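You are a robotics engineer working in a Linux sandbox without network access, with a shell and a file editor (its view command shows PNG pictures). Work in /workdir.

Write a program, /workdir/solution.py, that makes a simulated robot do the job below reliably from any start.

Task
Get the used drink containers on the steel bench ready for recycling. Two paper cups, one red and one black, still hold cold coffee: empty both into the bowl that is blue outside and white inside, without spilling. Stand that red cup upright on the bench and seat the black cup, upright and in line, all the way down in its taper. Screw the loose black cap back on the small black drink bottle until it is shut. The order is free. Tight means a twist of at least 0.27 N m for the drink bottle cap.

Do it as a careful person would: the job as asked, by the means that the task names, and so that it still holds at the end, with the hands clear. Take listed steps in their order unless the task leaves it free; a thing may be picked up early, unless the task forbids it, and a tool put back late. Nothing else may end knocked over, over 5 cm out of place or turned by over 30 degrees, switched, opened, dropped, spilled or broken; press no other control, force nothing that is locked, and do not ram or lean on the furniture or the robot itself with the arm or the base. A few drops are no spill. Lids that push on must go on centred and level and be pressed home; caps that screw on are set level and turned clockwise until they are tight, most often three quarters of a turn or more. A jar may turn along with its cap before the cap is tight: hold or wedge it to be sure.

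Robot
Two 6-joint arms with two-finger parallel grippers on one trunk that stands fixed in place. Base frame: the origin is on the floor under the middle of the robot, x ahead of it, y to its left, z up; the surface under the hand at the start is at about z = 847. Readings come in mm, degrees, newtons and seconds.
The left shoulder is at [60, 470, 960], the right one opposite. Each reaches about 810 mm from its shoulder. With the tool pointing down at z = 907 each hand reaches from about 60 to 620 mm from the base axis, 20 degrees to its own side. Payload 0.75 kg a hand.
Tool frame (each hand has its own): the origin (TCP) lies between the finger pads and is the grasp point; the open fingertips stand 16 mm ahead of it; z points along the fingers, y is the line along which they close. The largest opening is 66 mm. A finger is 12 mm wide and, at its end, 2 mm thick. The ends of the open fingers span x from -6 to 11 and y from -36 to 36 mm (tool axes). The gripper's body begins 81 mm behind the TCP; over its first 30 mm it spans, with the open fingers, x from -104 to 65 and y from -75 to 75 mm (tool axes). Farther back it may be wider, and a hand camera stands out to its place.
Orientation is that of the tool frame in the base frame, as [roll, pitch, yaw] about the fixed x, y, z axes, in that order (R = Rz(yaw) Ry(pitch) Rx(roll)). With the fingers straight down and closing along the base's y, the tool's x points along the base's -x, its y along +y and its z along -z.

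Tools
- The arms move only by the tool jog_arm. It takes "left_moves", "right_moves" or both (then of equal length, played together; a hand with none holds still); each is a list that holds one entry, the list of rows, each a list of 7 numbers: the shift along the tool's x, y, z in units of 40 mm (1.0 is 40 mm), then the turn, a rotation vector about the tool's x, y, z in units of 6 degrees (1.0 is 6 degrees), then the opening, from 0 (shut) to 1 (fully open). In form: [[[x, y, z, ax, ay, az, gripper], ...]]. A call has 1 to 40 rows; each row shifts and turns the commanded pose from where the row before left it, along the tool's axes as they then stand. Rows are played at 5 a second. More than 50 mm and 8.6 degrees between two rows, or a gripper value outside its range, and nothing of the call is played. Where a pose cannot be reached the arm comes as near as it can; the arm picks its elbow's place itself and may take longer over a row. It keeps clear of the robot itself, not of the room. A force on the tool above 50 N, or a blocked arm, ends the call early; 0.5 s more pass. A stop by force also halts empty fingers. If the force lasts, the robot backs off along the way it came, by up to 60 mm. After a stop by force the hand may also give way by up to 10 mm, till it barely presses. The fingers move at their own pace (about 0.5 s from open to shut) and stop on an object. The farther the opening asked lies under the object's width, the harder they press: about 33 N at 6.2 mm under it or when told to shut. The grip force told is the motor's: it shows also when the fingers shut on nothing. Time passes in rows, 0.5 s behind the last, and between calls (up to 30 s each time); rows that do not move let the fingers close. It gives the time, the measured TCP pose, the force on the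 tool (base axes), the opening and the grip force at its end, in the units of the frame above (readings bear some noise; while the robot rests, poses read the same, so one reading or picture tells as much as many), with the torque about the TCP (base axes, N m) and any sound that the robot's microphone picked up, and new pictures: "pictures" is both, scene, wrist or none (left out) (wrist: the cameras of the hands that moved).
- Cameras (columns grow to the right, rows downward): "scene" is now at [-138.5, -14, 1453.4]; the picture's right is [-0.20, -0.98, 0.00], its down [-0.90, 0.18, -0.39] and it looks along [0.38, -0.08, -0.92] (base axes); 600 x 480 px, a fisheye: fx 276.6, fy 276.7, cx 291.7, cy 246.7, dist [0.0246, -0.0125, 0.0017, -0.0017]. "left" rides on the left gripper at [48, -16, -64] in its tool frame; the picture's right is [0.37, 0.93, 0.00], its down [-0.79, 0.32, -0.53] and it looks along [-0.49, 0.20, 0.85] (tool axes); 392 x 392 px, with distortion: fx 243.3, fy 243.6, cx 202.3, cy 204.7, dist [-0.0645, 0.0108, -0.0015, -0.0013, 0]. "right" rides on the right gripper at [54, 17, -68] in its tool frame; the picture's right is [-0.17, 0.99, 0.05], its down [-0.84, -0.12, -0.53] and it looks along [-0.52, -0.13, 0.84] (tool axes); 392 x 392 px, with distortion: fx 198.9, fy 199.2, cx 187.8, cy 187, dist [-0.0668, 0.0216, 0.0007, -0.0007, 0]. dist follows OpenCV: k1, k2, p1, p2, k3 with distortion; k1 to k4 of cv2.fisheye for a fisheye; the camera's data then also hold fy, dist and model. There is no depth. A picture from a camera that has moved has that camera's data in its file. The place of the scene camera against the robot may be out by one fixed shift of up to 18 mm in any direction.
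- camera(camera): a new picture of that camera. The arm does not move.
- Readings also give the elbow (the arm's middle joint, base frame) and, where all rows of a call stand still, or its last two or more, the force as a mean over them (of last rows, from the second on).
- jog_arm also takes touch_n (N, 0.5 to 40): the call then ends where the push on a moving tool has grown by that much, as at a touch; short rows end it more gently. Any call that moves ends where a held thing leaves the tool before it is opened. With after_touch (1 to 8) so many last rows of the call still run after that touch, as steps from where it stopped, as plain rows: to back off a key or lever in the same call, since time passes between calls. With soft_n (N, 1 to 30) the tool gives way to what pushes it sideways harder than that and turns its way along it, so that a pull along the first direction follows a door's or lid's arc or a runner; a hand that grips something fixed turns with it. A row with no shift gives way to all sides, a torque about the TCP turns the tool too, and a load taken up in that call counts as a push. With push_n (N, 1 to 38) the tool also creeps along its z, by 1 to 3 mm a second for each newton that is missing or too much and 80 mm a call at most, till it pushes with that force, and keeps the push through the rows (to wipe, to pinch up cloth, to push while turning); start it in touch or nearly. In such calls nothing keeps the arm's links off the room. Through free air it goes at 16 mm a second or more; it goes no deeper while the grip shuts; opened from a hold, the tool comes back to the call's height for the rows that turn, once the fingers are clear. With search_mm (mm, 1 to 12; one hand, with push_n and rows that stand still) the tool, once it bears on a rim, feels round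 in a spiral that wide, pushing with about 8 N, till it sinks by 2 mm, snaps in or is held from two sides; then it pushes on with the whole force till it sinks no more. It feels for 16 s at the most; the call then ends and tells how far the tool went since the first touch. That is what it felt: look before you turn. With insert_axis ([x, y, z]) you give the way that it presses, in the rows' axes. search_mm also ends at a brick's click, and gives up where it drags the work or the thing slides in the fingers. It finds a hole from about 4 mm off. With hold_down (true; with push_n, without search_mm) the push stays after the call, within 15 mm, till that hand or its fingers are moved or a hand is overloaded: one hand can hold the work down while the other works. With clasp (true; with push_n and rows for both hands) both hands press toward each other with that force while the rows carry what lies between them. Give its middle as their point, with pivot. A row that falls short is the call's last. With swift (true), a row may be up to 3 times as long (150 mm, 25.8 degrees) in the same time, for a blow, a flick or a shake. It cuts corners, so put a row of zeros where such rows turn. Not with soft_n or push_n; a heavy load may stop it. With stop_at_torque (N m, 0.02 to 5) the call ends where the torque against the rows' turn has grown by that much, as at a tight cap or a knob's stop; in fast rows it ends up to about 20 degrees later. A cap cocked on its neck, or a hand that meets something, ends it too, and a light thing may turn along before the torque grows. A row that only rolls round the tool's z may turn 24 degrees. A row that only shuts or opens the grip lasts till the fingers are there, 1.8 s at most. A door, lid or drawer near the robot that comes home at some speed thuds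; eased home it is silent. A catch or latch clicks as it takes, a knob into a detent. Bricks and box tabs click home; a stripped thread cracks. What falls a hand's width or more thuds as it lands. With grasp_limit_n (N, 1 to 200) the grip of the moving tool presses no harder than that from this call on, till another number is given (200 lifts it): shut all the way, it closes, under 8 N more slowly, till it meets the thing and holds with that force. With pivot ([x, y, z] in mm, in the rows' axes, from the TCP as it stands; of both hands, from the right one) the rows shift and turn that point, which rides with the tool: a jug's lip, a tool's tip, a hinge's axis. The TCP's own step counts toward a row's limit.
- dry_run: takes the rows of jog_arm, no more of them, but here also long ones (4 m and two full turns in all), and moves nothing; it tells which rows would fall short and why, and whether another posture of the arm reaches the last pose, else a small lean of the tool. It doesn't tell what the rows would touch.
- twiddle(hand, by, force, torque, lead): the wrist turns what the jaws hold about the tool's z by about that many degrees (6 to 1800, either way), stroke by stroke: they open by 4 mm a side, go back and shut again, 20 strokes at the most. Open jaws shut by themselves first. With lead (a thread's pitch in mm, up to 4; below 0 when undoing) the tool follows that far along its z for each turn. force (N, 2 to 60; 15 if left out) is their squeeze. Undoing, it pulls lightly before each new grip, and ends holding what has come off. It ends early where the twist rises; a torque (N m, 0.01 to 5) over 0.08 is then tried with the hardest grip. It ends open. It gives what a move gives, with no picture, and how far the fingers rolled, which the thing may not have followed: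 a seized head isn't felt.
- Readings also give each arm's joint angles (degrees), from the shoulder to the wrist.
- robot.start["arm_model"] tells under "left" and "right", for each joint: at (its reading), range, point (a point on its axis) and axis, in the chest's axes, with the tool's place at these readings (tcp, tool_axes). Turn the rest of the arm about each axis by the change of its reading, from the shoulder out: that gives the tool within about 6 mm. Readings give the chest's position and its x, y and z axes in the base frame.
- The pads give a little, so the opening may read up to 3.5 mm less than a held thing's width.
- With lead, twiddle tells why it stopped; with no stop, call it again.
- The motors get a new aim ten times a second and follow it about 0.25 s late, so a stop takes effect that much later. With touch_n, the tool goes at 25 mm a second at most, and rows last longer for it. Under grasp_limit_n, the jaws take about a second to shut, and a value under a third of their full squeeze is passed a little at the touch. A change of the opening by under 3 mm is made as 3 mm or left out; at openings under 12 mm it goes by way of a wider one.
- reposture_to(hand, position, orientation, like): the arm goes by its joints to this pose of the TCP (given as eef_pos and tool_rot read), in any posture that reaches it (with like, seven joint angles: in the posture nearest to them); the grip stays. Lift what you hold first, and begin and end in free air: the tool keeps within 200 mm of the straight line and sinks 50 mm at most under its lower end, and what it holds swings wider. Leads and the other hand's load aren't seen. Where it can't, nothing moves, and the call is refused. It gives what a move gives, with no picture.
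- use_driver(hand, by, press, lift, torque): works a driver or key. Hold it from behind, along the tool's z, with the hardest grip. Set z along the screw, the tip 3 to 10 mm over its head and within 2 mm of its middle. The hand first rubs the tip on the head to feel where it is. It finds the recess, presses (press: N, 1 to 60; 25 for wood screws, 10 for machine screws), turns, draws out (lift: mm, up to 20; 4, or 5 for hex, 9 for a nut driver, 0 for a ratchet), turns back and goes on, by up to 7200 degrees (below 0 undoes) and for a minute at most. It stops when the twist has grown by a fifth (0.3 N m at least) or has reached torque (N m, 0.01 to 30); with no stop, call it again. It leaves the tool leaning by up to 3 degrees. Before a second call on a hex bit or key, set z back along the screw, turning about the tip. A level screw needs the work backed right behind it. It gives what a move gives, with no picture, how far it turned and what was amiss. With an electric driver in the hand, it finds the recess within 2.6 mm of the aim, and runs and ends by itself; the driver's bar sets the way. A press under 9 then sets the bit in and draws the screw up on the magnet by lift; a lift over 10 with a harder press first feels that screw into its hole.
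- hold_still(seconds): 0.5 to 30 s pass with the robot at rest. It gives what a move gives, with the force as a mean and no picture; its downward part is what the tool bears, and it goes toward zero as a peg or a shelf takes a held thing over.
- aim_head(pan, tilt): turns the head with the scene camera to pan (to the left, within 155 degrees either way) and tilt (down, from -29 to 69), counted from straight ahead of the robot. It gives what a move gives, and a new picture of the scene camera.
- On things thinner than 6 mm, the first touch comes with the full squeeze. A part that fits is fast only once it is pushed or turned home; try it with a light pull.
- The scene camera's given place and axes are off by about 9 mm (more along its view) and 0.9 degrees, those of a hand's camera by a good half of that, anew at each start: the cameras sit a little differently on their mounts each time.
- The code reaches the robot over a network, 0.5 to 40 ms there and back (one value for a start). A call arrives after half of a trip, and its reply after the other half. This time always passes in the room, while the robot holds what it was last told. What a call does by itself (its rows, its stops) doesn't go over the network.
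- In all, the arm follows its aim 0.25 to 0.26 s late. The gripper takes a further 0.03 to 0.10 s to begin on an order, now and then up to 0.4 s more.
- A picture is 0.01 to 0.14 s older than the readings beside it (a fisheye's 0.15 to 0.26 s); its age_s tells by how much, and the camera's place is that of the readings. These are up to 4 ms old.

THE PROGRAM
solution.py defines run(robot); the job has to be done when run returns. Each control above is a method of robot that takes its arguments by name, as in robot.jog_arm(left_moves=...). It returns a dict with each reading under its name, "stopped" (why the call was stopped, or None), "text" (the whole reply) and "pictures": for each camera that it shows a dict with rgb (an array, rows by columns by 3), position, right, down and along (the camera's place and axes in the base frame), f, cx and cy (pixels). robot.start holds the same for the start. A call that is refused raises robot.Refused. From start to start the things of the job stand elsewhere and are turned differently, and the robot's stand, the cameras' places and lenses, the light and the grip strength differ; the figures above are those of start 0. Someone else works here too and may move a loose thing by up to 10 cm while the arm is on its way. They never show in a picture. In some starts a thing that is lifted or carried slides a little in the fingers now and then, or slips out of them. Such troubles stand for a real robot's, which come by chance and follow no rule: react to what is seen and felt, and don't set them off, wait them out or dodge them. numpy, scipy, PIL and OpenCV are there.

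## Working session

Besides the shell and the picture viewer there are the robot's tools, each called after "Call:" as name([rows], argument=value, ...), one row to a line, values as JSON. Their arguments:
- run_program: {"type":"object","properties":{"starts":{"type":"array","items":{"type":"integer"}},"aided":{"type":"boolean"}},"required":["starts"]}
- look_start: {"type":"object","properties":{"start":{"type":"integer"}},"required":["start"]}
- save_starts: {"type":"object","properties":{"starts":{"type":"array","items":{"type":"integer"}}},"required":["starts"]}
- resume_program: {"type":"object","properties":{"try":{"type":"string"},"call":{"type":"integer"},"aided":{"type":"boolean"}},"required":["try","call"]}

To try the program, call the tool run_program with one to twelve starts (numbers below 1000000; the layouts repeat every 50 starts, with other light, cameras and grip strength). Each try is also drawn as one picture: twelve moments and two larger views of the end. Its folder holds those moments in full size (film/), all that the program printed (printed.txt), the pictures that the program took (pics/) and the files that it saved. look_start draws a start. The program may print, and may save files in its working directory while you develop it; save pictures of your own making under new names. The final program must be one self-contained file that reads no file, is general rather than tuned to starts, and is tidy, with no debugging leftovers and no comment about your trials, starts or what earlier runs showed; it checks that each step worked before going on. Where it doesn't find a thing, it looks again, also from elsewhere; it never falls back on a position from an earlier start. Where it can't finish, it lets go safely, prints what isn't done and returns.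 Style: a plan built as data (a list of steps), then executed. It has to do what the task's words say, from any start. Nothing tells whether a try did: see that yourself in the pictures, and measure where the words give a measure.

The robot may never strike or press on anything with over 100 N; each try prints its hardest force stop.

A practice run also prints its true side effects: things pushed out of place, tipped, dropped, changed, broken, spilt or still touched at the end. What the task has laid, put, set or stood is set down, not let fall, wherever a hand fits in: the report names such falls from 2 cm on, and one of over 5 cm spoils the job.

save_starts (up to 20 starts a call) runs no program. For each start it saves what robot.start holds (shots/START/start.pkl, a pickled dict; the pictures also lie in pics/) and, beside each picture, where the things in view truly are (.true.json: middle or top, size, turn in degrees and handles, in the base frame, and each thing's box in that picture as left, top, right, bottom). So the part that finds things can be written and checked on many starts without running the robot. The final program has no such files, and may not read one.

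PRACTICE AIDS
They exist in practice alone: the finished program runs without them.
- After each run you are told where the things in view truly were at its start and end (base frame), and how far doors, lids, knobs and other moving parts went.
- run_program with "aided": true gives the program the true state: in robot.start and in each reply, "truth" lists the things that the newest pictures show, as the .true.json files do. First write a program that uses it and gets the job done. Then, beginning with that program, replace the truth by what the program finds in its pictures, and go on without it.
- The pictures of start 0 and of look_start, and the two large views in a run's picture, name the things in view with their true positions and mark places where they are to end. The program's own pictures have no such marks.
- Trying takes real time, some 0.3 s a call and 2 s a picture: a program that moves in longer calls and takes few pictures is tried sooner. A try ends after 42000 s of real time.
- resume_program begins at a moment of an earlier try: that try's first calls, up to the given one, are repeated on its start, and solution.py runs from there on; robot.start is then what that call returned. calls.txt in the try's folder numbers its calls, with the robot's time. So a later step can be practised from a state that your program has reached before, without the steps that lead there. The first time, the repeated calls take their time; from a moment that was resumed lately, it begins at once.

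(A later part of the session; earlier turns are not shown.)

```bash
cd /workdir && cat src/a_geom.py src/b_vision.py
```

```text
"""Empty two paper cups into a bowl, nest them, and screw the cap back on a drink bottle.

Every thing of the job is a solid of revolution with a dark outside, so it is found by fitting its
outline to the edges in a picture. One Kalman filter turns these sightings into the places of the
things and into the errors of the arms and the scene camera. PLAN, at the end, lists the steps.
Lengths are in mm and angles in degrees, unless a name says otherwise.
"""
import contextlib
import copy
import functools
import itertools
import re
from dataclasses import dataclass

import cv2
import numpy as np
from scipy.spatial.transform import Rotation

HANDS = ("left", "right")
SIDE = {"left": 1.0, "right": -1.0}
OTHER = {"left": "right", "right": "left"}
X, Y, Z = np.eye(3)


class Trouble(Exception):
    """A step did not work out."""


# ---------------------------------------------------------------- geometry

def unit(v):
    return v / (np.linalg.norm(v, axis=-1, keepdims=True) + 1e-12)


def turn(vector):
    """The rotation matrix of a rotation vector."""
    return cv2.Rodrigues(np.radians(np.asarray(vector, float)))[0]


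def turn_vector(matrix):
    return np.degrees(cv2.Rodrigues(np.ascontiguousarray(matrix))[0].ravel())


def angle_between(a, b):
    return float(np.degrees(np.arccos(np.clip(unit(a) @ unit(b), -1, 1))))


def swing(a, b):
    """The shortest rotation that takes direction a to direction b."""
    return turn(unit(np.cross(a, b)) * angle_between(a, b))


def heading_of(v):
    return float(np.degrees(np.arctan2(v[1], v[0])))


def flat(v):
    return np.asarray(v) * [1, 1, 0]


def grid(*axes):
    return np.stack(np.meshgrid(*axes, indexing="ij"), -1).reshape(-1, len(axes)).astype(float)


@dataclass
class Pose:
    p: np.ndarray
    R: np.ndarray

    def __matmul__(self, other):
        return Pose(self.p + self.R @ other.p, self.R @ other.R)

    def __call__(self, points):
        return np.asarray(points) @ self.R.T + self.p

    @property
    def axis(self):
        return self.R[:, 2]

    def inverse(self):
        return Pose(-self.p @ self.R, self.R.T)

    def shifted(self, by):
        return Pose(self.p + by, self.R)

    def turned(self, rotation, about):
        return Pose(about + rotation @ (self.p - about), rotation @ self.R)

    def toward(self, other, part):
        return Pose(self.p + part * (other.p - self.p), self.R @ turn(part * turn_vector(self.R.T @ other.R)))

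    def apart(self, other):
        """Distance and angle to another pose."""
        return np.linalg.norm(other.p - self.p), np.linalg.norm(turn_vector(self.R.T @ other.R))


def upright(p):
    return Pose(np.asarray(p, float), np.eye(3))


def tool_axes(heading, pitch, roll=0.0):
    """Fingers along the heading and pitched below the level; at roll 0 the hand's camera is underneath."""
    return turn(Z * heading) @ turn(Y * (90 + pitch)) @ turn(Z * roll)


# ---------------------------------------------------------------- the arms

UPPER_ARM, FOREARM, WRIST_TO_TCP = np.array([59.55, 0, 300]), 300.0, 199.7
FULL_GAP = 66.0
FINGERTIP = 16.0
FINGER_BALLS = 10


def shoulder(hand):
    return np.array([60, 470 * SIDE[hand], 960])


def links(hand, q):
    """Elbow, wrist and tool pose for six joint angles."""
    about = -SIDE[hand] * Z
    R = turn(about * q[0]) @ turn(Y * q[1])
    elbow = shoulder(hand) + R @ UPPER_ARM
    R = R @ turn(Y * q[2])
    wrist = elbow + FOREARM * R[:, 2]
    R = R @ turn(about * q[3]) @ turn(Y * q[4]) @ turn(about * q[5])
    return elbow, wrist, Pose(wrist + WRIST_TO_TCP * R[:, 2], R)


def solve_joints(hand, pose):
    """Joint angles for a tool pose, with the elbow up and a positive wrist bend; None if out of reach."""
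    w = pose.p - WRIST_TO_TCP * pose.axis - shoulder(hand)
    upper, span = np.linalg.norm(UPPER_ARM), np.linalg.norm(w)
    cosine = (span ** 2 - upper ** 2 - FOREARM ** 2) / (2 * upper * FOREARM)
    if abs(cosine) > 1:
        return None
    knee, crank = np.arccos(cosine), np.arctan2(UPPER_ARM[0], UPPER_ARM[2])
    lean = np.arccos(w[2] / span) - np.arctan2(FOREARM * np.sin(knee), upper + FOREARM * cosine)
    waist, lift, elbow = heading_of(w), np.degrees(lean - crank), np.degrees(knee + crank)
    M = (turn(Z * waist) @ turn(Y * (lift + elbow))).T @ pose.R
    side = -SIDE[hand]
    return np.array([side * waist, lift, elbow, side * heading_of(M[:, 2]), angle_between(M[:, 2], Z),
                     side * heading_of([-M[2, 0], M[2, 1]])])


def arm_balls(hand, elbow, wrist, tool, gap):
    """Balls (x, y, z, radius) that fill an arm; the first FINGER_BALLS of them are the fingers."""
    own = [(3, side * (gap / 2 + 2 + 0.25 * back), FINGERTIP - back, 3.5 + 0.22 * back)
           for side in (-1, 1) for back in (5, 15, 28, 45, 65)]
    own += [(x, y, z, 22) for x, y, z in grid((-14, 14), (-55, -28, 0, 28, 55), (-101, -130))]
    own += [(50, -16 * SIDE[hand], -80, 23), (-48, 0, -108, 32), (-76, 0, -108, 32), (0, 0, -165, 40)]
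    own = np.array(own)
    limbs = np.vstack([np.linspace(wrist, elbow, 8), np.linspace(elbow, shoulder(hand), 8)])
    return np.vstack([np.column_stack([tool(own[:, :3]), own[:, 3]]), np.column_stack([limbs, np.full(16, 36)])])


def finger_corners(gap, side, backs):
    """Corners of a finger's cross sections, so far behind its tip, in the tool frame."""
    return np.array([(x, side * (gap / 2 + y), FINGERTIP - b) for b in backs
                     for x in (-1.4 - 0.35 * b, 8.2 + 0.212 * b) for y in (0.095 * b, 2.7 + 0.411 * b)])


def finger_edges(gap):
    """Points and tangents along the fingers' outline as the hand's camera sees it, in the tool frame."""
    lines = (((-1.42, 0, FINGERTIP), (-0.35, 0.095, -1), np.linspace(3, 50, 16), 1),
             ((-1.42, 0, FINGERTIP), (1, 0, 0), np.linspace(2, 7.7, 6), -1),
             ((8.21, 2.68, FINGERTIP), (0.212, 0.411, -1), np.linspace(3, 26, 12), -1))
    points, tangents = [], []
    for side, (start, way, steps, sense) in itertools.product((-1, 1), lines):
        mirror = np.array([1, side, 1])
        points.append((start + Y * gap / 2 + np.outer(steps, way)) * mirror)
        tangents.append(np.tile(unit(way * mirror) * sense * side, (len(steps), 1)))
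    return np.vstack(points), np.vstack(tangents)


# ---------------------------------------------------------------- the things

@dataclass
class Shape:
    """A solid of revolution that stands on its origin. Its outside is dark in one colour channel."""
    profile: tuple
    channel: int
    light_inside: bool
    steepest_view: float
    vagueness: float = 1.0

    def __post_init__(self):
        self.radii, self.heights = np.array(self.profile, float).T
        self.radius, self.height = self.radii.max(), self.heights[-1]
        self.middle = Z * self.height / 2

    def radius_at(self, height):
        return np.interp(height, self.heights, self.radii)

    def surface(self, height, radians):
        height, radians = np.broadcast_arrays(height, radians)
        r = self.radius_at(height)
        return np.stack([r * np.cos(radians), r * np.sin(radians), height], -1)

    def discs(self):
        """Slices (0, 0, height, radius) from foot to top."""
        heights = np.linspace(0, self.height, int(self.height / 8) + 2)
        return np.column_stack([0 * heights, 0 * heights, heights, self.radius_at(heights)])

    def rings(self, around=12):
        return self.surface(*grid(self.heights, np.arange(around) * 2 * np.pi / around).T)

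    def outline(self, eye, count):
        """Points and tangents round the part of the dark outside that is seen from eye."""
        slopes = np.diff(self.radii) / np.diff(self.heights)
        seen = (self.radii[:-1] + slopes * (eye[2] - self.heights[:-1])) / (np.hypot(*eye[:2]) + 1e-9)
        below, above = (0 if self.light_inside else np.pi * face for face in (eye[2] < 0, eye[2] > self.height))
        corners = np.repeat(np.r_[below, np.arccos(np.clip(seen, -1, 1)), above], 2)[1:-1]
        fine = np.linspace(0, len(corners) - 1, 8 * len(corners) - 7)
        spread, height = (np.interp(fine, np.arange(len(corners)), v) for v in (corners, np.repeat(self.heights, 2)))
        facing = np.arctan2(eye[1], eye[0])
        rays = unit(self.surface(height, facing + spread) - eye)
        run = np.r_[0, np.cumsum(np.linalg.norm(np.diff(rays, axis=0), axis=1))]

        def at(parts):
            where = np.abs(parts) * run[-1]
            return self.surface(np.interp(where, run, height), facing + np.sign(parts) * np.interp(where, run, spread))

        parts = (np.arange(count) + 0.5) * 2 / count - 1
        return at(parts), unit(at(parts + 0.2 / count) - at(parts - 0.2 / count))


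RED, GREEN, BLUE = range(3)
CUP = Shape(((19.0, 0), (28.1, 56.1)), channel=GREEN, light_inside=True, steepest_view=66)
BOWL = Shape(((29, 0), (47, 16), (62, 35), (70.8, 52), (73.5, 67.6)),
             channel=RED, light_inside=True, steepest_view=54, vagueness=3.0)
BOTTLE = Shape(((20.5, 0), (23.5, 5), (23.4, 50), (21.9, 100), (22.6, 117), (18.3, 135), (11.3, 150), (10.9, 162)),
               channel=GREEN, light_inside=False, steepest_view=84)
CAP = Shape(((14.8, 0), (15.0, 11.5)), channel=GREEN, light_inside=False, steepest_view=90)
SHAPES = {"bowl": BOWL, "bottle": BOTTLE, "red cup": CUP, "black cup": CUP, "cap": CAP}


# ---------------------------------------------------------------- pictures

class View:
    """One picture with its lens and the arms' readings. Points are given in the camera's frame."""

    def __init__(self, camera, data, readings):
        self.camera, self.data, self.readings = camera, data, readings
        self.planes = [np.ascontiguousarray(data["rgb"][:, :, c], np.float32) for c in range(3)]
        self.size = np.array(self.planes[0].shape[::-1])
        u, _, vt = np.linalg.svd(np.column_stack([data["right"], data["down"], data["along"]]))
        self.told = Pose(np.array(data["position"], float), u @ vt)

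    def pixels(self, points):
        d = self.data
        k = d["dist"]
        off_axis = np.hypot(points[..., 0], points[..., 1]) + 1e-9
        way = points[..., :2] / off_axis[..., None]
        angle = np.arctan2(off_axis, points[..., 2])
        if d["model"] == "fisheye":
            xy = way * (angle * np.polyval([k[3], k[2], k[1], k[0], 1], np.minimum(angle, 1.5) ** 2))[..., None]
        else:
            xy = way * np.tan(np.minimum(angle, 1.35))[..., None]
            x, y = xy[..., 0], xy[..., 1]
            rr = np.minimum(x * x + y * y, 3.0)
            xy = xy * np.polyval([k[4], k[1], k[0], 1], rr)[..., None] + np.stack(
                [2 * k[2] * x * y + k[3] * (rr + 2 * x * x), k[2] * (rr + 2 * y * y) + 2 * k[3] * x * y], -1)
        return xy * [d["f"], d["fy"]] + [d["cx"], d["cy"]]

    def normals(self, points, tangents):
        along = unit(self.pixels(points + 0.1 * tangents) - self.pixels(points))
        return np.stack([-along[:, 1], along[:, 0]], -1)

    def scale(self, point):
        """Pixels to the mm at a point."""
        return self.data["f"] / np.linalg.norm(point)

    def plain(self):
        """1 where the picture has no edges."""
        shade = np.log(cv2.GaussianBlur(sum(self.planes) / 3, (0, 0), 1.0) + 10)
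        return (cv2.morphologyEx(shade, cv2.MORPH_GRADIENT, np.ones((3, 3))) < 0.085).astype(np.float32)

    def open_mask(self, solids=(), balls=()):
        """1 where the picture isn't covered by one of these convex solids and balls."""
        mask = np.zeros(self.size[::-1], np.uint8)
        mask[3:-3, 3:-3] = 1
        for centre, radius in balls:
            if angle_between(centre, Z) < 70:
                cv2.circle(mask, self.pixels(centre).astype(int).tolist(), int(radius * self.scale(centre)), 0, -1)
        for corners in solids:
            ahead = corners[corners[:, 2] > 3]
            if len(ahead) > 2:
                hull = cv2.convexHull(np.round(self.pixels(ahead)).astype(np.int32))
                cv2.fillConvexPoly(mask, hull, 0)
                cv2.polylines(mask, [hull], True, 0, 1 if self.camera == "scene" else 6)
        return mask.astype(np.float32)


def sample(plane, pixels):
    where = pixels.reshape(-1, pixels.shape[-2], 2).astype(np.float32)
    return cv2.remap(plane, where, None, cv2.INTER_LINEAR, borderMode=cv2.BORDER_REPLICATE).reshape(pixels.shape[:-1])


def contrast(plane, pixels, normals, apart):
    """From -1 to 1: how much lighter it is outside an outline than inside."""
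    outside, inside = (sample(plane, pixels + s * apart * normals) + 10 for s in (1, -1))
    return np.clip(np.log(outside / inside) / 0.45, -1, 1)


def find_edges(plane, pixels, normals, reach):
    """The dark-to-light edge within reach along each normal, and whether there is one."""
    steps = np.arange(-reach - 1, reach + 1.01, 0.5)
    lines = pixels[:, None] + steps[None, :, None] * normals[:, None]
    beside = (normals[:, ::-1] * [1, -1])[:, None]
    shade = sum(sample(plane, lines + k * beside) for k in (-1, 0, 1)) / 3
    rise = shade[:, 2:] - shade[:, :-2]
    strength = (2 * rise / (shade[:, 2:] + shade[:, :-2] + 30))[:, 1:-1]
    peak = (rise[:, 1:-1] >= rise[:, 2:]) & (rise[:, 1:-1] > rise[:, :-2]) & (strength > 0.09)
    merit = peak * np.minimum(strength, 0.3) * np.exp(-0.5 * (steps[2:-2] / reach) ** 2)
    best, rows = merit.argmax(1), np.arange(len(pixels))
    a, b, c = (rise[rows, best + k] for k in range(3))
    offset = steps[best + 2] + np.clip(0.25 * (a - c) / np.minimum(a - 2 * b + c, -1e-6), -0.5, 0.5)
    return pixels + offset[:, None] * normals, peak.any(1)


def best_shift(view, plane, mask, points, tangents, shifts, apart):
    """Among shifts of an outline, the one that the picture bears out best, and its score."""
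    pixels = view.pixels(points + shifts[:, None])
    seen = sample(mask, pixels) > 0.5
    total = (contrast(plane, pixels, view.normals(points, tangents), apart) * seen).sum(1)
    scores = total / np.maximum(seen.sum(1), 0.6 * len(points))
    return shifts[scores.argmax()], scores.max()


@dataclass
class Fit:
    """A pose in the camera's frame, the covariance of its pivot and turn, and how well the edges agree."""
    pose: Pose
    covariance: np.ndarray
    agreement: float
    seen: float


def fit_outline(view, plane, mask, outline, pose, pivot, prior, reaches):
    """Draw an outline onto the edges. prior is the covariance of the pivot's shift and of the turn about it."""
    stiffness = np.zeros((7, 7))
    stiffness[:6, :6], stiffness[6, 6] = np.linalg.inv(prior), 0.25 ** -2
    start, state = pose, np.zeros(7)
    for reach in reaches:
        own, tangents = outline(pose.inverse().p)
        pixels, normals = view.pixels(pose(own)), view.normals(pose(own), tangents @ pose.R.T)
        edges, found = find_edges(plane, pixels, normals, reach)
        seen = sample(mask, pixels) > 0.5
        usable = found & seen & (sample(mask, edges) > 0.5)
        noise = np.hypot(0.6, 0.5 * view.scale(pose(pivot)))
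        for _ in range(3):
            points = pose(own)
            pixels = view.pixels(points)
            miss = ((pixels - edges) * normals).sum(1) + state[6]
            slope = np.column_stack([((view.pixels(points + 0.05 * e) - pixels) * normals).sum(1) / 0.05
                                     for e in np.eye(3)])
            J = np.column_stack([slope, np.radians(np.cross(points - pose(pivot), slope)), np.ones(len(own))])
            weight = usable / (1 + (3 * miss / reach) ** 2) / noise ** 2
            H = J.T @ (J * weight[:, None]) + stiffness
            state -= np.linalg.solve(H, J.T @ (weight * miss) + stiffness @ state)
            pose = start.turned(turn(state[3:6]), start(pivot)).shifted(state[:3])
    agreeing = usable & (np.abs(miss) < 1.6 * noise)
    return Fit(pose, np.linalg.inv(H)[:6, :6], agreeing.sum() / max(seen.sum(), 1), seen.mean())


def fit_mount(view, plane, told_mount, gap):
    """Where the tool lies in its camera's frame, from the fingers' outline."""
    points, tangents = finger_edges(gap)
    tool, mask = told_mount.inverse(), view.open_mask()
    steps = np.arange(-15, 15.1, 1.25)
    shift, _ = best_shift(view, plane, mask, tool(points), tangents @ tool.R.T, grid(steps, steps, steps), 2.5)
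    return fit_outline(view, plane, mask, lambda eye: (points, tangents), tool.shifted(shift), Z * FINGERTIP,
                       np.diag([4.0] * 3 + [0.3] * 3) ** 2, (6, 4, 3, 2))


def fit_thing(view, mask, shape, pose, spread, pinch=np.eye(3)):
    """Look for a thing near a pose in the camera's frame. spread is the covariance of its place; pinch deforms it."""
    def outline(eye, count=80):
        return [v @ pinch for v in shape.outline(np.linalg.solve(pinch, eye), count)]

    middle = pose(shape.middle)
    scale, plane = view.scale(middle), view.planes[shape.channel]
    across = np.linalg.svd(middle[None])[2][1:]
    extent = np.minimum(3 * np.sqrt(np.diag(across @ spread @ across.T)) + 2, 70)
    step = max(1.5 / scale, extent.max() / 16)
    points, tangents = outline(pose.inverse().p, 48)
    shifts = grid(*(np.arange(-(e // step), e // step + 1) * step for e in extent)) @ across
    shift, _ = best_shift(view, plane, mask, pose(points), tangents @ pose.R.T, shifts, max(1.5, step * scale))
    prior = np.diag([3.0] * 3 + [5.0] * 3) ** 2
    prior[:3, :3] += 4 * spread
    first = max(2.5, 3 * scale)
    return fit_outline(view, plane, mask, outline, pose.shifted(shift), shape.middle, prior,
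                       np.geomspace(first, max(2.0, scale), 4))


def colours(view, mask, points):
    pixels = view.pixels(points)
    return np.column_stack([sample(plane, pixels) for plane in view.planes])[sample(mask, pixels) > 0.5] + 5


def colours_within(view, mask, border):
    area = cv2.fillPoly(np.zeros(mask.shape, np.uint8), [np.round(view.pixels(border)).astype(np.int32)], 1)
    return view.data["rgb"][cv2.erode(area, None) * mask > 0] + 5.0


def looks(view, mask, shape, pose):
    """Whether the colours suit a thing of this shape, and how red its outside is."""
    eye = pose.inverse().p
    border, _ = shape.outline(eye, 40)
    far = shape.surface(shape.height - 4, np.arctan2(-eye[1], -eye[0]) + np.linspace(-0.7, 0.7, 9)) * [0.93, 0.93, 1]
    far, halo = (colours(view, mask, pose(p)) for p in (far, border + unit(border - shape.middle) * 12))
    outside = colours_within(view, mask, pose(border))
    if min(len(outside), len(halo)) < 5:
        return False, 0.0
    ground = np.percentile(halo, 70, axis=0)
    outside, far = outside / ground, far / ground
    dark = np.median(outside[:, shape.channel]) < 0.62
    from_above = shape.light_inside and len(far) and eye[2] - shape.height > 0.3 * np.linalg.norm(eye)
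    lined = not from_above or np.median(far) > 0.6
    blue = np.median(np.log(outside[:, BLUE] / outside[:, RED]))
    red = np.median(np.log(outside[:, RED] / outside[:, GREEN]))
    trace("looks", np.median(outside[:, shape.channel]), np.median(far) if from_above else 9, blue, red)  # DEV
    return dark and lined and (blue > 0.28) == (shape.channel == RED), float(red)


def search_bench(view, mask, shape, camera, centre, reach):
    """Places round a centre where the picture shows such an outline, the likeliest first."""
    to_camera, hits = camera.inverse(), []
    for tile in centre + grid(*(np.arange(-r, r + 1, 48) for r in reach), [0]):
        pose = to_camera @ upright(tile)
        eye = pose.inverse().p
        if angle_between(pose(shape.middle), Z) > 65 or 90 - angle_between(eye, Z) > shape.steepest_view:
            continue
        step = 3 if shape.radius < 20 else 4
        offsets = np.arange(-24, 24, step)
        points, tangents = shape.outline(eye, 36)
        shift, score = best_shift(view, view.planes[shape.channel], mask, pose(points), tangents @ pose.R.T,
                                  grid(offsets, offsets, [0]) @ pose.R.T, max(1.5, 0.9 * step * view.scale(pose.p)))
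        if score > 0.4:
            hits.append((score, camera(pose.p + shift)))
    return [place for _, place in sorted(hits, key=lambda hit: -hit[0])]
```

```bash
cd /workdir && cat src/c_world.py
```

```text
# ---------------------------------------------------------------- what is known

@dataclass
class Reading:
    pose: Pose
    joints: np.ndarray
    gap: float
    force: np.ndarray


def read_arms(reply):
    def read(hand):
        roll, pitch, yaw = reply[f"{hand}_tool_rot"]
        pose = Pose(np.array(reply[f"{hand}_eef_pos"]), turn(Z * yaw) @ turn(Y * pitch) @ turn(X * roll))
        return Reading(pose, np.delete(reply[f"{hand}_joint angles"], 2), reply[f"{hand}_finger_gap"],
                       np.array(reply[f"{hand}_contact_force"]))

    return {hand: read(hand) for hand in HANDS}


SLACK = np.array([0.18, 0.2, 0.2, 0.3, 0.3, 0.3])
DOUBTS = {"scene": [10] * 3 + [0.8] * 3, "bench": [8], **{name: [0, 0] for name in SHAPES},
          **{(hand, "joints"): [0.45] * 3 + [2.6] * 3 for hand in HANDS},
          **{(hand, "shift"): [9, 7, 5] for hand in HANDS},
          **{(hand, "slack"): SLACK for hand in HANDS}}
NOMINAL_BENCH = 850.0
FAIR_AGREEMENT = 0.55


class World:
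    """A Kalman filter over the errors of the scene camera and the arms, the bench's height and the things' places.

    An arm is off by a fixed angle in each joint, a fixed shift, and some slack that changes as it moves.
    """

    def __init__(self, readings):
        ends = np.cumsum([len(doubt) for doubt in DOUBTS.values()])
        self.part = {key: slice(end - len(doubt), end) for (key, doubt), end in zip(DOUBTS.items(), ends)}
        self.P = np.diag(np.concatenate(list(DOUBTS.values())) ** 2.0)
        self.x = np.zeros(len(self.P))
        self.x[self.part["bench"]] = NOMINAL_BENCH
        self.readings, self.mounts, self.held = readings, {}, {}
        self.shapes, self.standing, self.redness = dict(SHAPES), [], {name: [] for name in SHAPES}

    @property
    def bench(self):
        return self.x[self.part["bench"]][0]

    def place(self, name, x=None):
        x = self.x if x is None else x
        return np.r_[x[self.part[name]], x[self.part["bench"]]]

    def errors(self, hand, x=None):
        """By how much an arm's joints and its place are truly off their readings."""
        x = self.x if x is None else x
        return x[self.part[hand, "joints"]] + x[self.part[hand, "slack"]], x[self.part[hand, "shift"]]

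    def tool(self, hand, readings=None, x=None):
        reading = (readings or self.readings)[hand]
        offsets, shift = self.errors(hand, x)
        told, true = links(hand, reading.joints)[2], links(hand, reading.joints + offsets)[2]
        return (true @ told.inverse() @ reading.pose).shifted(shift)

    def joints_for(self, hand, pose):
        """The joint readings at which the tool truly has this pose, or None."""
        offsets, shift = self.errors(hand)
        q = solve_joints(hand, pose.shifted(-shift))
        return None if q is None else q - offsets

    def tool_at(self, hand, q):
        offsets, shift = self.errors(hand)
        return links(hand, q + offsets)[2].shifted(shift)

    def balls(self, hand, q, gap):
        offsets, shift = self.errors(hand)
        return arm_balls(hand, *links(hand, q + offsets), gap) + np.r_[shift, 0]

    def camera(self, view, x=None):
        if view.camera in HANDS:
            return self.tool(view.camera, view.readings, x) @ self.mounts[view.camera]
        error = (self.x if x is None else x)[self.part["scene"]]
        return view.told @ Pose(error[:3], turn(error[3:]))

    def fade(self, key, kept, doubt):
        """Keep only a share of what is known about a part of the state."""
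        part = self.part[key]
        self.x[part] *= kept
        self.P[part] *= kept
        self.P[:, part] *= kept
        self.P[part, part] += (1 - kept ** 2) * np.diag(np.square(doubt))

    def follow(self, readings):
        for hand in HANDS:
            moved = np.abs(readings[hand].joints - self.readings[hand].joints).max()
            self.fade((hand, "slack"), np.exp(-np.sqrt(moved / 40)), SLACK)
        self.readings = readings

    def put(self, name, place, doubt):
        self.fade(name, 0, [doubt] * 2)
        self.x[self.part[name]] = place[:2]
        self.standing = [other for other in SHAPES if other == name or other in self.standing]

    def loosen(self, name, doubt):
        """Allow for a thing having been nudged."""
        self.P[self.part[name], self.part[name]] += np.eye(2) * doubt ** 2

    def forget(self, name):
        self.standing = [other for other in self.standing if other != name]

    def mask(self, view, name=None, point=None):
        """The part of a picture in which nothing else hides what lies as far off as that point."""
        to_camera = self.camera(view).inverse()
        depth = np.inf if point is None else np.linalg.norm(to_camera(point))
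        things = [(other, upright(self.place(other))) for other in self.standing]
        things += [(other, self.tool(hand, view.readings) @ grip) for hand, (other, grip) in self.held.items()]
        solids = [to_camera(pose(self.shapes[other].rings())) for other, pose in things
                  if other != name and np.linalg.norm(to_camera(pose(self.shapes[other].middle))) < depth]
        balls = []
        for hand, reading in view.readings.items():
            tool = to_camera @ self.tool(hand, view.readings)
            solids += [tool(finger_corners(reading.gap, side, (0, 30, 50, 60, 70))) for side in (-1, 1)]
            if hand != view.camera:
                body = self.balls(hand, reading.joints, reading.gap)[FINGER_BALLS:]
                balls += [(c, r) for c, r in zip(to_camera(body[:, :3]), body[:, 3])]
        return view.open_mask(solids, balls)

    def sight(self, view, name):
        """Learn from a standing thing in a picture. Gives over 0 if it is seen, under 0 if missed, 0 if hidden."""
        shape = self.shapes[name]

        def expected(x):
            return self.camera(view, x).inverse() @ upright(self.place(name, x))

        def offset(other):
            return np.r_[other(shape.middle) - pose(shape.middle), np.degrees(np.cross(pose.axis, other.axis))]

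        pose = expected(self.x)
        eye, middle = pose.inverse().p, pose(shape.middle)
        if angle_between(middle, Z) > 60 or 90 - angle_between(eye, Z) > shape.steepest_view:
            return 0.0
        mask = self.mask(view, name, self.place(name) + shape.middle)
        if sample(mask, view.pixels(pose(shape.outline(eye, 40)[0]))).mean() < 0.45:
            return 0.0
        J = np.column_stack([offset(expected(self.x + 0.01 * e)) / 0.01 for e in np.eye(len(self.x))])
        spread = J @ self.P @ J.T
        fit = fit_thing(view, mask, shape, pose, spread[:3, :3])
        suits, red = looks(view, mask, shape, fit.pose)
        noise = fit.covariance + np.diag([0.5 ** 2 + (0.002 * np.linalg.norm(middle)) ** 2] * 3 + [1.5 ** 2] * 3)
        noise[:3, :3] += 0.02 ** 2 * np.outer(middle, middle)
        weight, miss = np.linalg.inv(spread + shape.vagueness * noise), offset(fit.pose)
        trace("sight", view, name, shape, fit, pose, mask, suits, red, miss, miss @ weight @ miss)  # DEV
        if not suits or fit.agreement < FAIR_AGREEMENT or fit.seen < 0.35 or miss @ weight @ miss > 25:
            return -0.2
        gain = self.P @ J.T @ weight
        self.x, self.P = self.x + gain @ miss, self.P - gain @ J @ self.P
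        self.P = (self.P + self.P.T) / 2
        self.redness[name].append(red)
        return (fit.agreement - FAIR_AGREEMENT + 0.05) * fit.seen

    def sight_held(self, view, hand):
        """Measure how a held thing sits in the fingers, and tell whether it is there."""
        name, grip = self.held[hand]
        shape, mount = self.shapes[name], self.mounts[hand]
        mask = self.mask(view, name, (self.tool(hand) @ grip)(shape.middle))
        fits = [fit_thing(view, mask, shape, mount.inverse() @ grip, np.eye(3) * 2.5 ** 2,
                          np.eye(3) - give * np.outer(grip.R[1], grip.R[1])) for give in (0, 0.04, 0.08, 0.11, 0.14)]
        fit = max(fits, key=lambda f: f.agreement)
        trace("gives", np.array([100 * f.agreement for f in fits]))  # DEV
        trace("sight", view, name, shape, fit, mount.inverse() @ grip, mask, True, 0, np.r_[(mount @ fit.pose)(shape.middle) - grip(shape.middle), turn_vector(swing(grip.axis, (mount @ fit.pose).axis))], 0)  # DEV
        if fit.agreement > FAIR_AGREEMENT:
            self.held[hand] = name, mount @ fit.pose
        return fit.agreement > FAIR_AGREEMENT

    def study(self, view):
        """Learn from a picture, follow up things that have moved, and give the names of those that it shows."""
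        scores = {name: self.sight(view, name) for name in self.standing}
        for name in [name for name in scores if scores[name] < 0]:
            place = self.place(name)
            if self.find(name, [view], place):
                scores[name] = 1
            elif self.bareness(view, self.mask(view, name), place, np.array([0.8, 1]) * self.shapes[name].radii[0]) > 0.9:
                self.forget(name)
        return [name for name in scores if scores[name] > 0]

    def bareness(self, view, mask, place, radii):
        """The share of these circles round a place that a picture shows as plain bench, of all that it shows."""
        radius, radians = grid(radii, np.arange(0, 2 * np.pi, 0.15)).T
        points = place + np.column_stack([radius * np.cos(radians), radius * np.sin(radians), 0 * radius])
        pixels = view.pixels(self.camera(view).inverse()(points))
        seen = sample(mask, pixels)
        return (sample(view.plain, pixels) * seen).sum() / max(seen.sum(), 0.3 * len(seen))

    def candidates(self, name, view, near):
        """Places where a picture shows the thing's outline, with plain bench round it and no other thing."""
        shape, mask, camera = self.shapes[name], self.mask(view, name), self.camera(view)
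        region = (np.array([520, 0, self.bench]), (312, 480)) if near is None else (near, (96, 96))
        for place in search_bench(view, mask, shape, camera, *region):
            room = min((np.linalg.norm(place - self.place(other)) - self.shapes[other].radii[0] - shape.radii[0]
                        for other in self.standing if other != name), default=0)
            beside = mask * view.open_mask([camera.inverse()(place + shape.rings())])
            if 0 <= room < 400 and self.bareness(view, beside, place, shape.radius + np.array([8, 16, 24])) > 0.5:
                yield place

    def find(self, name, views, near=None):
        """Search the pictures for a thing, and put it where they bear it out best."""
        best, tried = (0.12, None), []
        for view in views:
            for place in itertools.islice(self.candidates(name, view, near), 6):
                if any(np.linalg.norm(place - p) < 20 for p in tried):
                    continue
                tried.append(place)
                trial = copy.deepcopy(self)
                trial.put(name, place, 15.0)
                merit = sum(trial.sight(v, name) for v in sorted(views, key=lambda v: v is not view))
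                trace("candidate", name, trial.place(name), merit)  # DEV
                if merit > best[0]:
                    best = merit, trial
        if best[1]:
            vars(self).update(vars(best[1]))
        return best[1] is not None

    def sort_cups(self):
        """Give the redder cup the name of the red one."""
        if np.mean(self.redness["red cup"]) < np.mean(self.redness["black cup"]):
            for table in (self.part, self.redness):
                table["red cup"], table["black cup"] = table["black cup"], table["red cup"]

    def learn_mount(self, hand, views):
        """Find where a hand's camera sits, from pictures of the open fingers before changing grounds."""
        view = views[-1]
        told = view.readings[hand].pose.inverse() @ view.told
        fit = fit_mount(view, np.mean([v.planes[1] for v in views], axis=0), told, view.readings[hand].gap)
        trace("mount", hand, fit.agreement, fit.pose.inverse().p - told.p)  # DEV
        self.mounts[hand] = fit.pose.inverse() if fit.agreement > FAIR_AGREEMENT else told
```

```bash
cd /workdir && cat src/d_motion.py src/e_rig.py
```

```text
# ---------------------------------------------------------------- planning ways

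LOWEST = np.array([-100, -85, 32, -165, 17, -168])
HIGHEST = np.array([130, 62, 160, 165, 120, 168])
EASE = np.array([10, 10, 15, 12, 9, 10])


class Planner:
    """Judges poses and ways of one arm and its load among the bench, the things and the other arm."""

    def __init__(self, world, hand, ignore=(), load=None, other_joints=None):
        self.world, self.hand = world, hand
        self.discs = np.vstack([[0, 0, 0, 0]] + [world.shapes[name].discs() + np.r_[world.place(name), 0]
                                                 for name in world.standing if name not in ignore])
        other = world.readings[OTHER[hand]]
        self.other = world.balls(OTHER[hand], other.joints if other_joints is None else other_joints, other.gap)
        self.gap, self.load, self.up = FULL_GAP, np.zeros((0, 3)), None
        load = load or world.held.get(hand)
        if load:
            shape, grip = world.shapes[load[0]], load[1]
            self.gap, self.load, self.up = 2 * shape.radius, grip(shape.rings()), grip.axis

    def clearance(self, q):
        """The room that is left at these joint angles; the body of the arm needs more than fingers and load."""
        balls = self.world.balls(self.hand, q, self.gap)
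        balls[FINGER_BALLS:, 3] += 6
        over_bench = (balls[FINGER_BALLS:, 2] - balls[FINGER_BALLS:, 3]).min() - self.world.bench
        balls = np.vstack([balls, np.column_stack([self.world.tool_at(self.hand, q)(self.load), 0 * self.load[:, 0]])])
        away = balls[:, None, :3] - self.discs[:, :3]
        beside = np.maximum(np.hypot(away[..., 0], away[..., 1]) - self.discs[:, 3], 0)
        to_things = np.hypot(beside, away[..., 2]).min(1)
        to_arm = (np.linalg.norm(balls[:, None, :3] - self.other[:, :3], axis=2) - self.other[:, 3]).min(1)
        return min(over_bench, (np.minimum(to_things, to_arm) - balls[:, 3]).min())

    def joints(self, poses):
        """Joint angles for each pose, or None if one of them isn't comfortably in reach."""
        path = []
        for pose in poses:
            q = self.world.joints_for(self.hand, pose)
            if q is None or (q < LOWEST).any() or (q > HIGHEST).any():
                return None
            path.append(q)

    def cost(self, *poses):
        """Small for poses with room to spare, also in the joints; infinite if one can't be taken."""
        path = self.joints(poses)
        room = -1 if path is None else min(map(self.clearance, path))
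        if room < 0:
            return np.inf
        return np.exp(-np.minimum(path - LOWEST, HIGHEST - path) / EASE).max(0).sum() + 2 * np.exp(-room / 9)

    def straight(self, a, b):
        distance, angle = a.apart(b)
        return [a.toward(b, part) for part in np.linspace(0, 1, int(max(distance / 15, angle / 4)) + 2)]

    def sweep(self, a, b):
        """Poses along the way of the joints, kept at an even height and with the load upright."""
        ends = [self.world.joints_for(self.hand, pose) for pose in (a, b)]
        if ends[0] is None or ends[1] is None:
            return [a, b]
        poses = []
        for part in np.linspace(0, 1, int(np.abs(ends[1] - ends[0]).max() / 3) + 2):
            pose = self.world.tool_at(self.hand, ends[0] + part * (ends[1] - ends[0]))
            pose = pose.shifted(Z * (a.toward(b, part).p - pose.p))
            poses.append(pose if self.up is None else pose.turned(swing(pose.R @ self.up, Z), pose.p))
        return poses

    def route(self, start, goal):
        """Joint angles along a free way that rises no higher than needed, or None."""
        needed = min(4.0, self.clearance(self.world.readings[self.hand].joints) - 2)
        best = -np.inf, None
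        for rise in (0, 30, 60, 100, 140, 190, 240):
            top = min(start.p[2], goal.p[2]) + rise
            a, b = (pose.shifted(Z * max(top - pose.p[2], 0)) for pose in (start, goal))
            for across in (self.straight(a, b), self.sweep(a, b)):
                path = self.joints((self.straight(start, a) + across + self.straight(b, goal))[3:])
                if path is not None and np.abs(np.diff(path, axis=0)).max() < 25:
                    room = np.array([self.clearance(q) for q in path])
                    merit = -np.exp(-room / 10).sum() - rise / 150
                    if room.min() >= min(needed, room[-1]) and merit > best[0]:
                        best = merit, path
            if best[0] > -(rise + 30) / 150:
                break
        return best[1]


# ---------------------------------------------------------------- moving

BRISK, GENTLE, CREEP = 26.0, 13.0, 5.0
FINE = np.array([0.1, 0.1, 0.12, 0.35, 0.25, 0.5])


def friction_lead(hand, q, sense):
    """How far the command must run ahead of joints that move in these senses."""
    wrist_reach = np.linalg.norm(flat(links(hand, q)[1] - shoulder(hand)))
    return np.where(sense > 0, [0.1, -0.15, -0.05, 0.15, 0.05, 0.15], [-0.1, -wrist_reach / 205, -0.75, -0.15, -0.25, -0.15])


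def rows_between(a, b, opening):
    distance, angle = a.apart(b)
    count = int(max(distance / 48, angle / 8.3)) + 1
    poses = [a.toward(b, part) for part in np.linspace(0, 1, count + 1)]
    steps = [before.inverse() @ after for before, after in zip(poses, poses[1:])]
    return [np.r_[step.p / 40, turn_vector(step.R) / 6, opening].tolist() for step in steps]


class Arm:
    """Moves one arm so that its tool truly gets to the poses that are asked."""

    def __init__(self, rig, hand):
        self.rig, self.world, self.hand = rig, rig.world, hand
        self.command, self.opening = self.reading.pose, 1.0
        self.sense, self.trim = np.ones(6), np.zeros(6)
        self.engaged = None

    @property
    def reading(self):
        return self.world.readings[self.hand]

    @property
    def pose(self):
        return self.world.tool(self.hand)

    def reset_command(self):
        """Make the commanded pose a known one again. The arm must be in free air."""
        pose, like = self.reading.pose, solve_joints(self.hand, self.reading.pose)
        with contextlib.suppress(self.rig.robot.Refused):
            self.rig.call("reposture_to", hand=self.hand, position=pose.p.tolist(), like=np.insert(like, 2, 0).tolist(),
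                          orientation=Rotation.from_matrix(pose.R).as_euler("xyz", degrees=True).tolist())
            self.command, self.trim = pose, np.zeros(6)

    def play(self, rows, **options):
        """Play rows; gives the reply if they were cut short."""
        for first in range(0, len(rows), 40):
            reply = self.rig.call("jog_arm", **{f"{self.hand}_moves": [rows[first:first + 40]]}, **options)
            if reply["stopped"] or "out of reach" in reply["text"]:
                self.command = self.reading.pose
                return reply
        return None

    def aim(self, path, **options):
        """Go through joint angles, a row for each."""
        rows, last = [], self.reading.joints
        for q in path:
            self.sense = np.where(np.abs(q - last) > 0.06, np.sign(q - last), self.sense)
            command = links(self.hand, q + self.trim + friction_lead(self.hand, q, self.sense))[2]
            rows += rows_between(self.command, command, self.opening)
            self.command, last = command, q
        return self.play(rows, **options)

    def drive(self, path, pace, **options):
        """Follow joint angles at about this many mm a row, easing in and out."""
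        path = np.vstack([self.reading.joints, path])
        poses = [links(self.hand, q)[2] for q in path]
        steps = [max(*np.multiply(a.apart(b), (1, 4)), 2 * np.abs(turned).max(), 1e-6)
                 for a, b, turned in zip(poses, poses[1:], np.diff(path, axis=0))]
        run = np.r_[0, np.cumsum(steps)]
        speeds = np.convolve(np.ones(int(run[-1] / pace) + 1), np.ones(3 if run[-1] > 2 * pace else 1))
        stops = run[-1] * np.cumsum(speeds) / speeds.sum()
        return self.aim(np.column_stack([np.interp(stops, run, q) for q in path.T]), **options)

    def slide(self, *goals, pace=CREEP, **options):
        """Go straight from pose to pose."""
        planner = Planner(self.world, self.hand)
        poses = [pose for a, b in zip((self.pose,) + goals, goals) for pose in planner.straight(a, b)[1:]]
        path = [self.world.joints_for(self.hand, pose) for pose in poses]
        if any(q is None for q in path):
            raise Trouble(f"the {self.hand} arm can't reach far enough")
        return self.drive(path, pace, **options)

    def travel(self, goal, ignore=()):
        """Go to a pose round whatever is in the way."""
        for pace in (GENTLE if self.hand in self.world.held else BRISK, GENTLE, CREEP):
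            path = Planner(self.world, self.hand, ignore).route(self.pose, goal)
            if path is None:
                raise Trouble(f"there is no free way for the {self.hand} arm")
            self.trim *= 0.5
            if not self.drive(path, pace):
                return
        raise Trouble(f"the {self.hand} arm is held up")

    def move_to(self, goal, within=1.3):
        """Go straight to a pose near by, and work off what friction leaves of the move."""
        self.slide(goal)
        for _ in range(8):
            distance, angle = self.pose.apart(goal)
            q = self.world.joints_for(self.hand, goal)
            trace("settle", self.hand, self.pose.p - goal.p, angle, self.trim)  # DEV
            if q is None or max(distance, angle) < within:
                break
            miss = q - self.reading.joints
            miss *= np.abs(miss) > FINE
            self.trim += np.clip(0.7 * miss * (np.sign(miss) == self.sense) + 0.4 * miss * (np.sign(miss) != self.sense), -0.6, 0.6)
            self.trim = np.clip(self.trim, -1.5, 1.5)
            self.aim([self.reading.joints + miss])

    def set_gap(self, gap, **options):
        self.opening = float(np.clip(gap / FULL_GAP, 0, 1))
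        self.play([[0.0] * 6 + [self.opening]] * 2, **options)


# ---------------------------------------------------------------- looking round

def about_shoulder(hand, inward, reach, height, pitch, roll=0.0, splay=0.0):
    """A tool pose, with the arm swung so far toward the middle and the fingers so much less."""
    heading = -SIDE[hand] * inward
    return Pose(flat(shoulder(hand)) + turn(Z * heading) @ X * reach + Z * height,
                tool_axes(heading + SIDE[hand] * splay, pitch, SIDE[hand] * roll))


PARKED = (0, 240, 1157, 90)
LOOKOUTS = ((50, 340, 1130, 88), (66, 390, 1090, 68, 0, 30), (35, 430, 1110, 80, 0, -30))


class Rig:
    """The robot, with what is known of its world."""

    def __init__(self, robot):
        self.robot, self.world = robot, World(read_arms(robot.start))
        self.arms = {hand: Arm(self, hand) for hand in HANDS}
        self.overview, self.homes = None, {}

    def call(self, control, **arguments):
        reply = getattr(self.robot, control)(**arguments)
        self.world.follow(read_arms(reply))
        trace("call", control, arguments, reply)  # DEV
        return reply

    def picture(self, camera):
        return View(camera, self.robot.camera(camera=camera)["pictures"][camera], self.world.readings)

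    def look(self, camera):
        """Take a picture and learn from it; gives the standing things that it shows."""
        view = self.picture(camera)
        if camera == "scene":
            self.overview = view
        return self.world.study(view)

    def park(self, hand):
        arm, parked = self.arms[hand], about_shoulder(hand, *PARKED)
        if arm.pose.apart(parked)[0] > 50:
            arm.travel(parked)
            arm.reset_command()

    def pictures_from_lookouts(self, hand):
        views = []
        for lookout in LOOKOUTS:
            self.arms[hand].travel(about_shoulder(hand, *lookout))
            views.append(self.picture(hand))
        self.park(hand)
        return views

    def locate(self, *names):
        """Bring the places of these things up to date; look for lost ones from all sides."""
        self.look("scene")
        for name in names:
            if name in self.world.standing or self.world.find(name, [self.overview], self.world.place(name)):
                continue
            views = [view for hand in HANDS if hand not in self.world.held
                     for view in self.pictures_from_lookouts(hand)] + [self.picture("scene")]
            if not self.world.find(name, views):
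                raise Trouble(f"the {name} is nowhere to be seen")

    def free_spots(self, name):
        """Places on the plain bench, among those where the things were found, at which this one has room."""
        world, radius = self.world, self.world.shapes[name].radius
        area = cv2.convexHull(np.array([home[:2] for home in self.homes.values()], np.float32))
        mask = cv2.erode(world.mask(self.overview), np.ones((7, 7)))
        spots = [world.place(name)]
        for spot in grid(np.arange(250, 700, 20), np.arange(-340, 341, 20), [world.bench]):
            outside = -cv2.pointPolygonTest(area, spot[:2].tolist(), True)
            plain = np.arange(3, np.clip(38 + outside, 32, 55), 4)
            if outside < 75 and world.bareness(self.overview, mask, spot, plain) > 0.97:
                spots.append(spot)
        return [spot for spot in spots if all(np.linalg.norm(spot - world.place(other)) > radius + 20 + world.shapes[other].radius
                                              for other in world.standing if other != name)]

    def survey(self):
        """Find all things, and learn from them how the arms and cameras truly stand."""
        world = self.world
        for hand in HANDS:
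            self.park(hand)
        self.overview = View("scene", self.call("aim_head", pan=0, tilt=42)["pictures"]["scene"], world.readings)
        for name in SHAPES:
            if name != "cap":
                world.find(name, [self.overview])
        views = []
        for hand in HANDS:
            first = View(hand, self.robot.start["pictures"][hand], read_arms(self.robot.start))
            own = self.pictures_from_lookouts(hand) + [first]
            world.learn_mount(hand, own)
            views += own
        now = world.readings
        for view in views:
            world.follow(view.readings)
            for name in world.standing:
                world.sight(view, name)
        world.follow(now)
        for name in SHAPES:
            if name not in world.standing and not world.find(name, [self.overview] + views):
                raise Trouble(f"the {name} is nowhere to be seen")
        world.sort_cups()
        self.homes = {name: world.place(name) for name in SHAPES}
```

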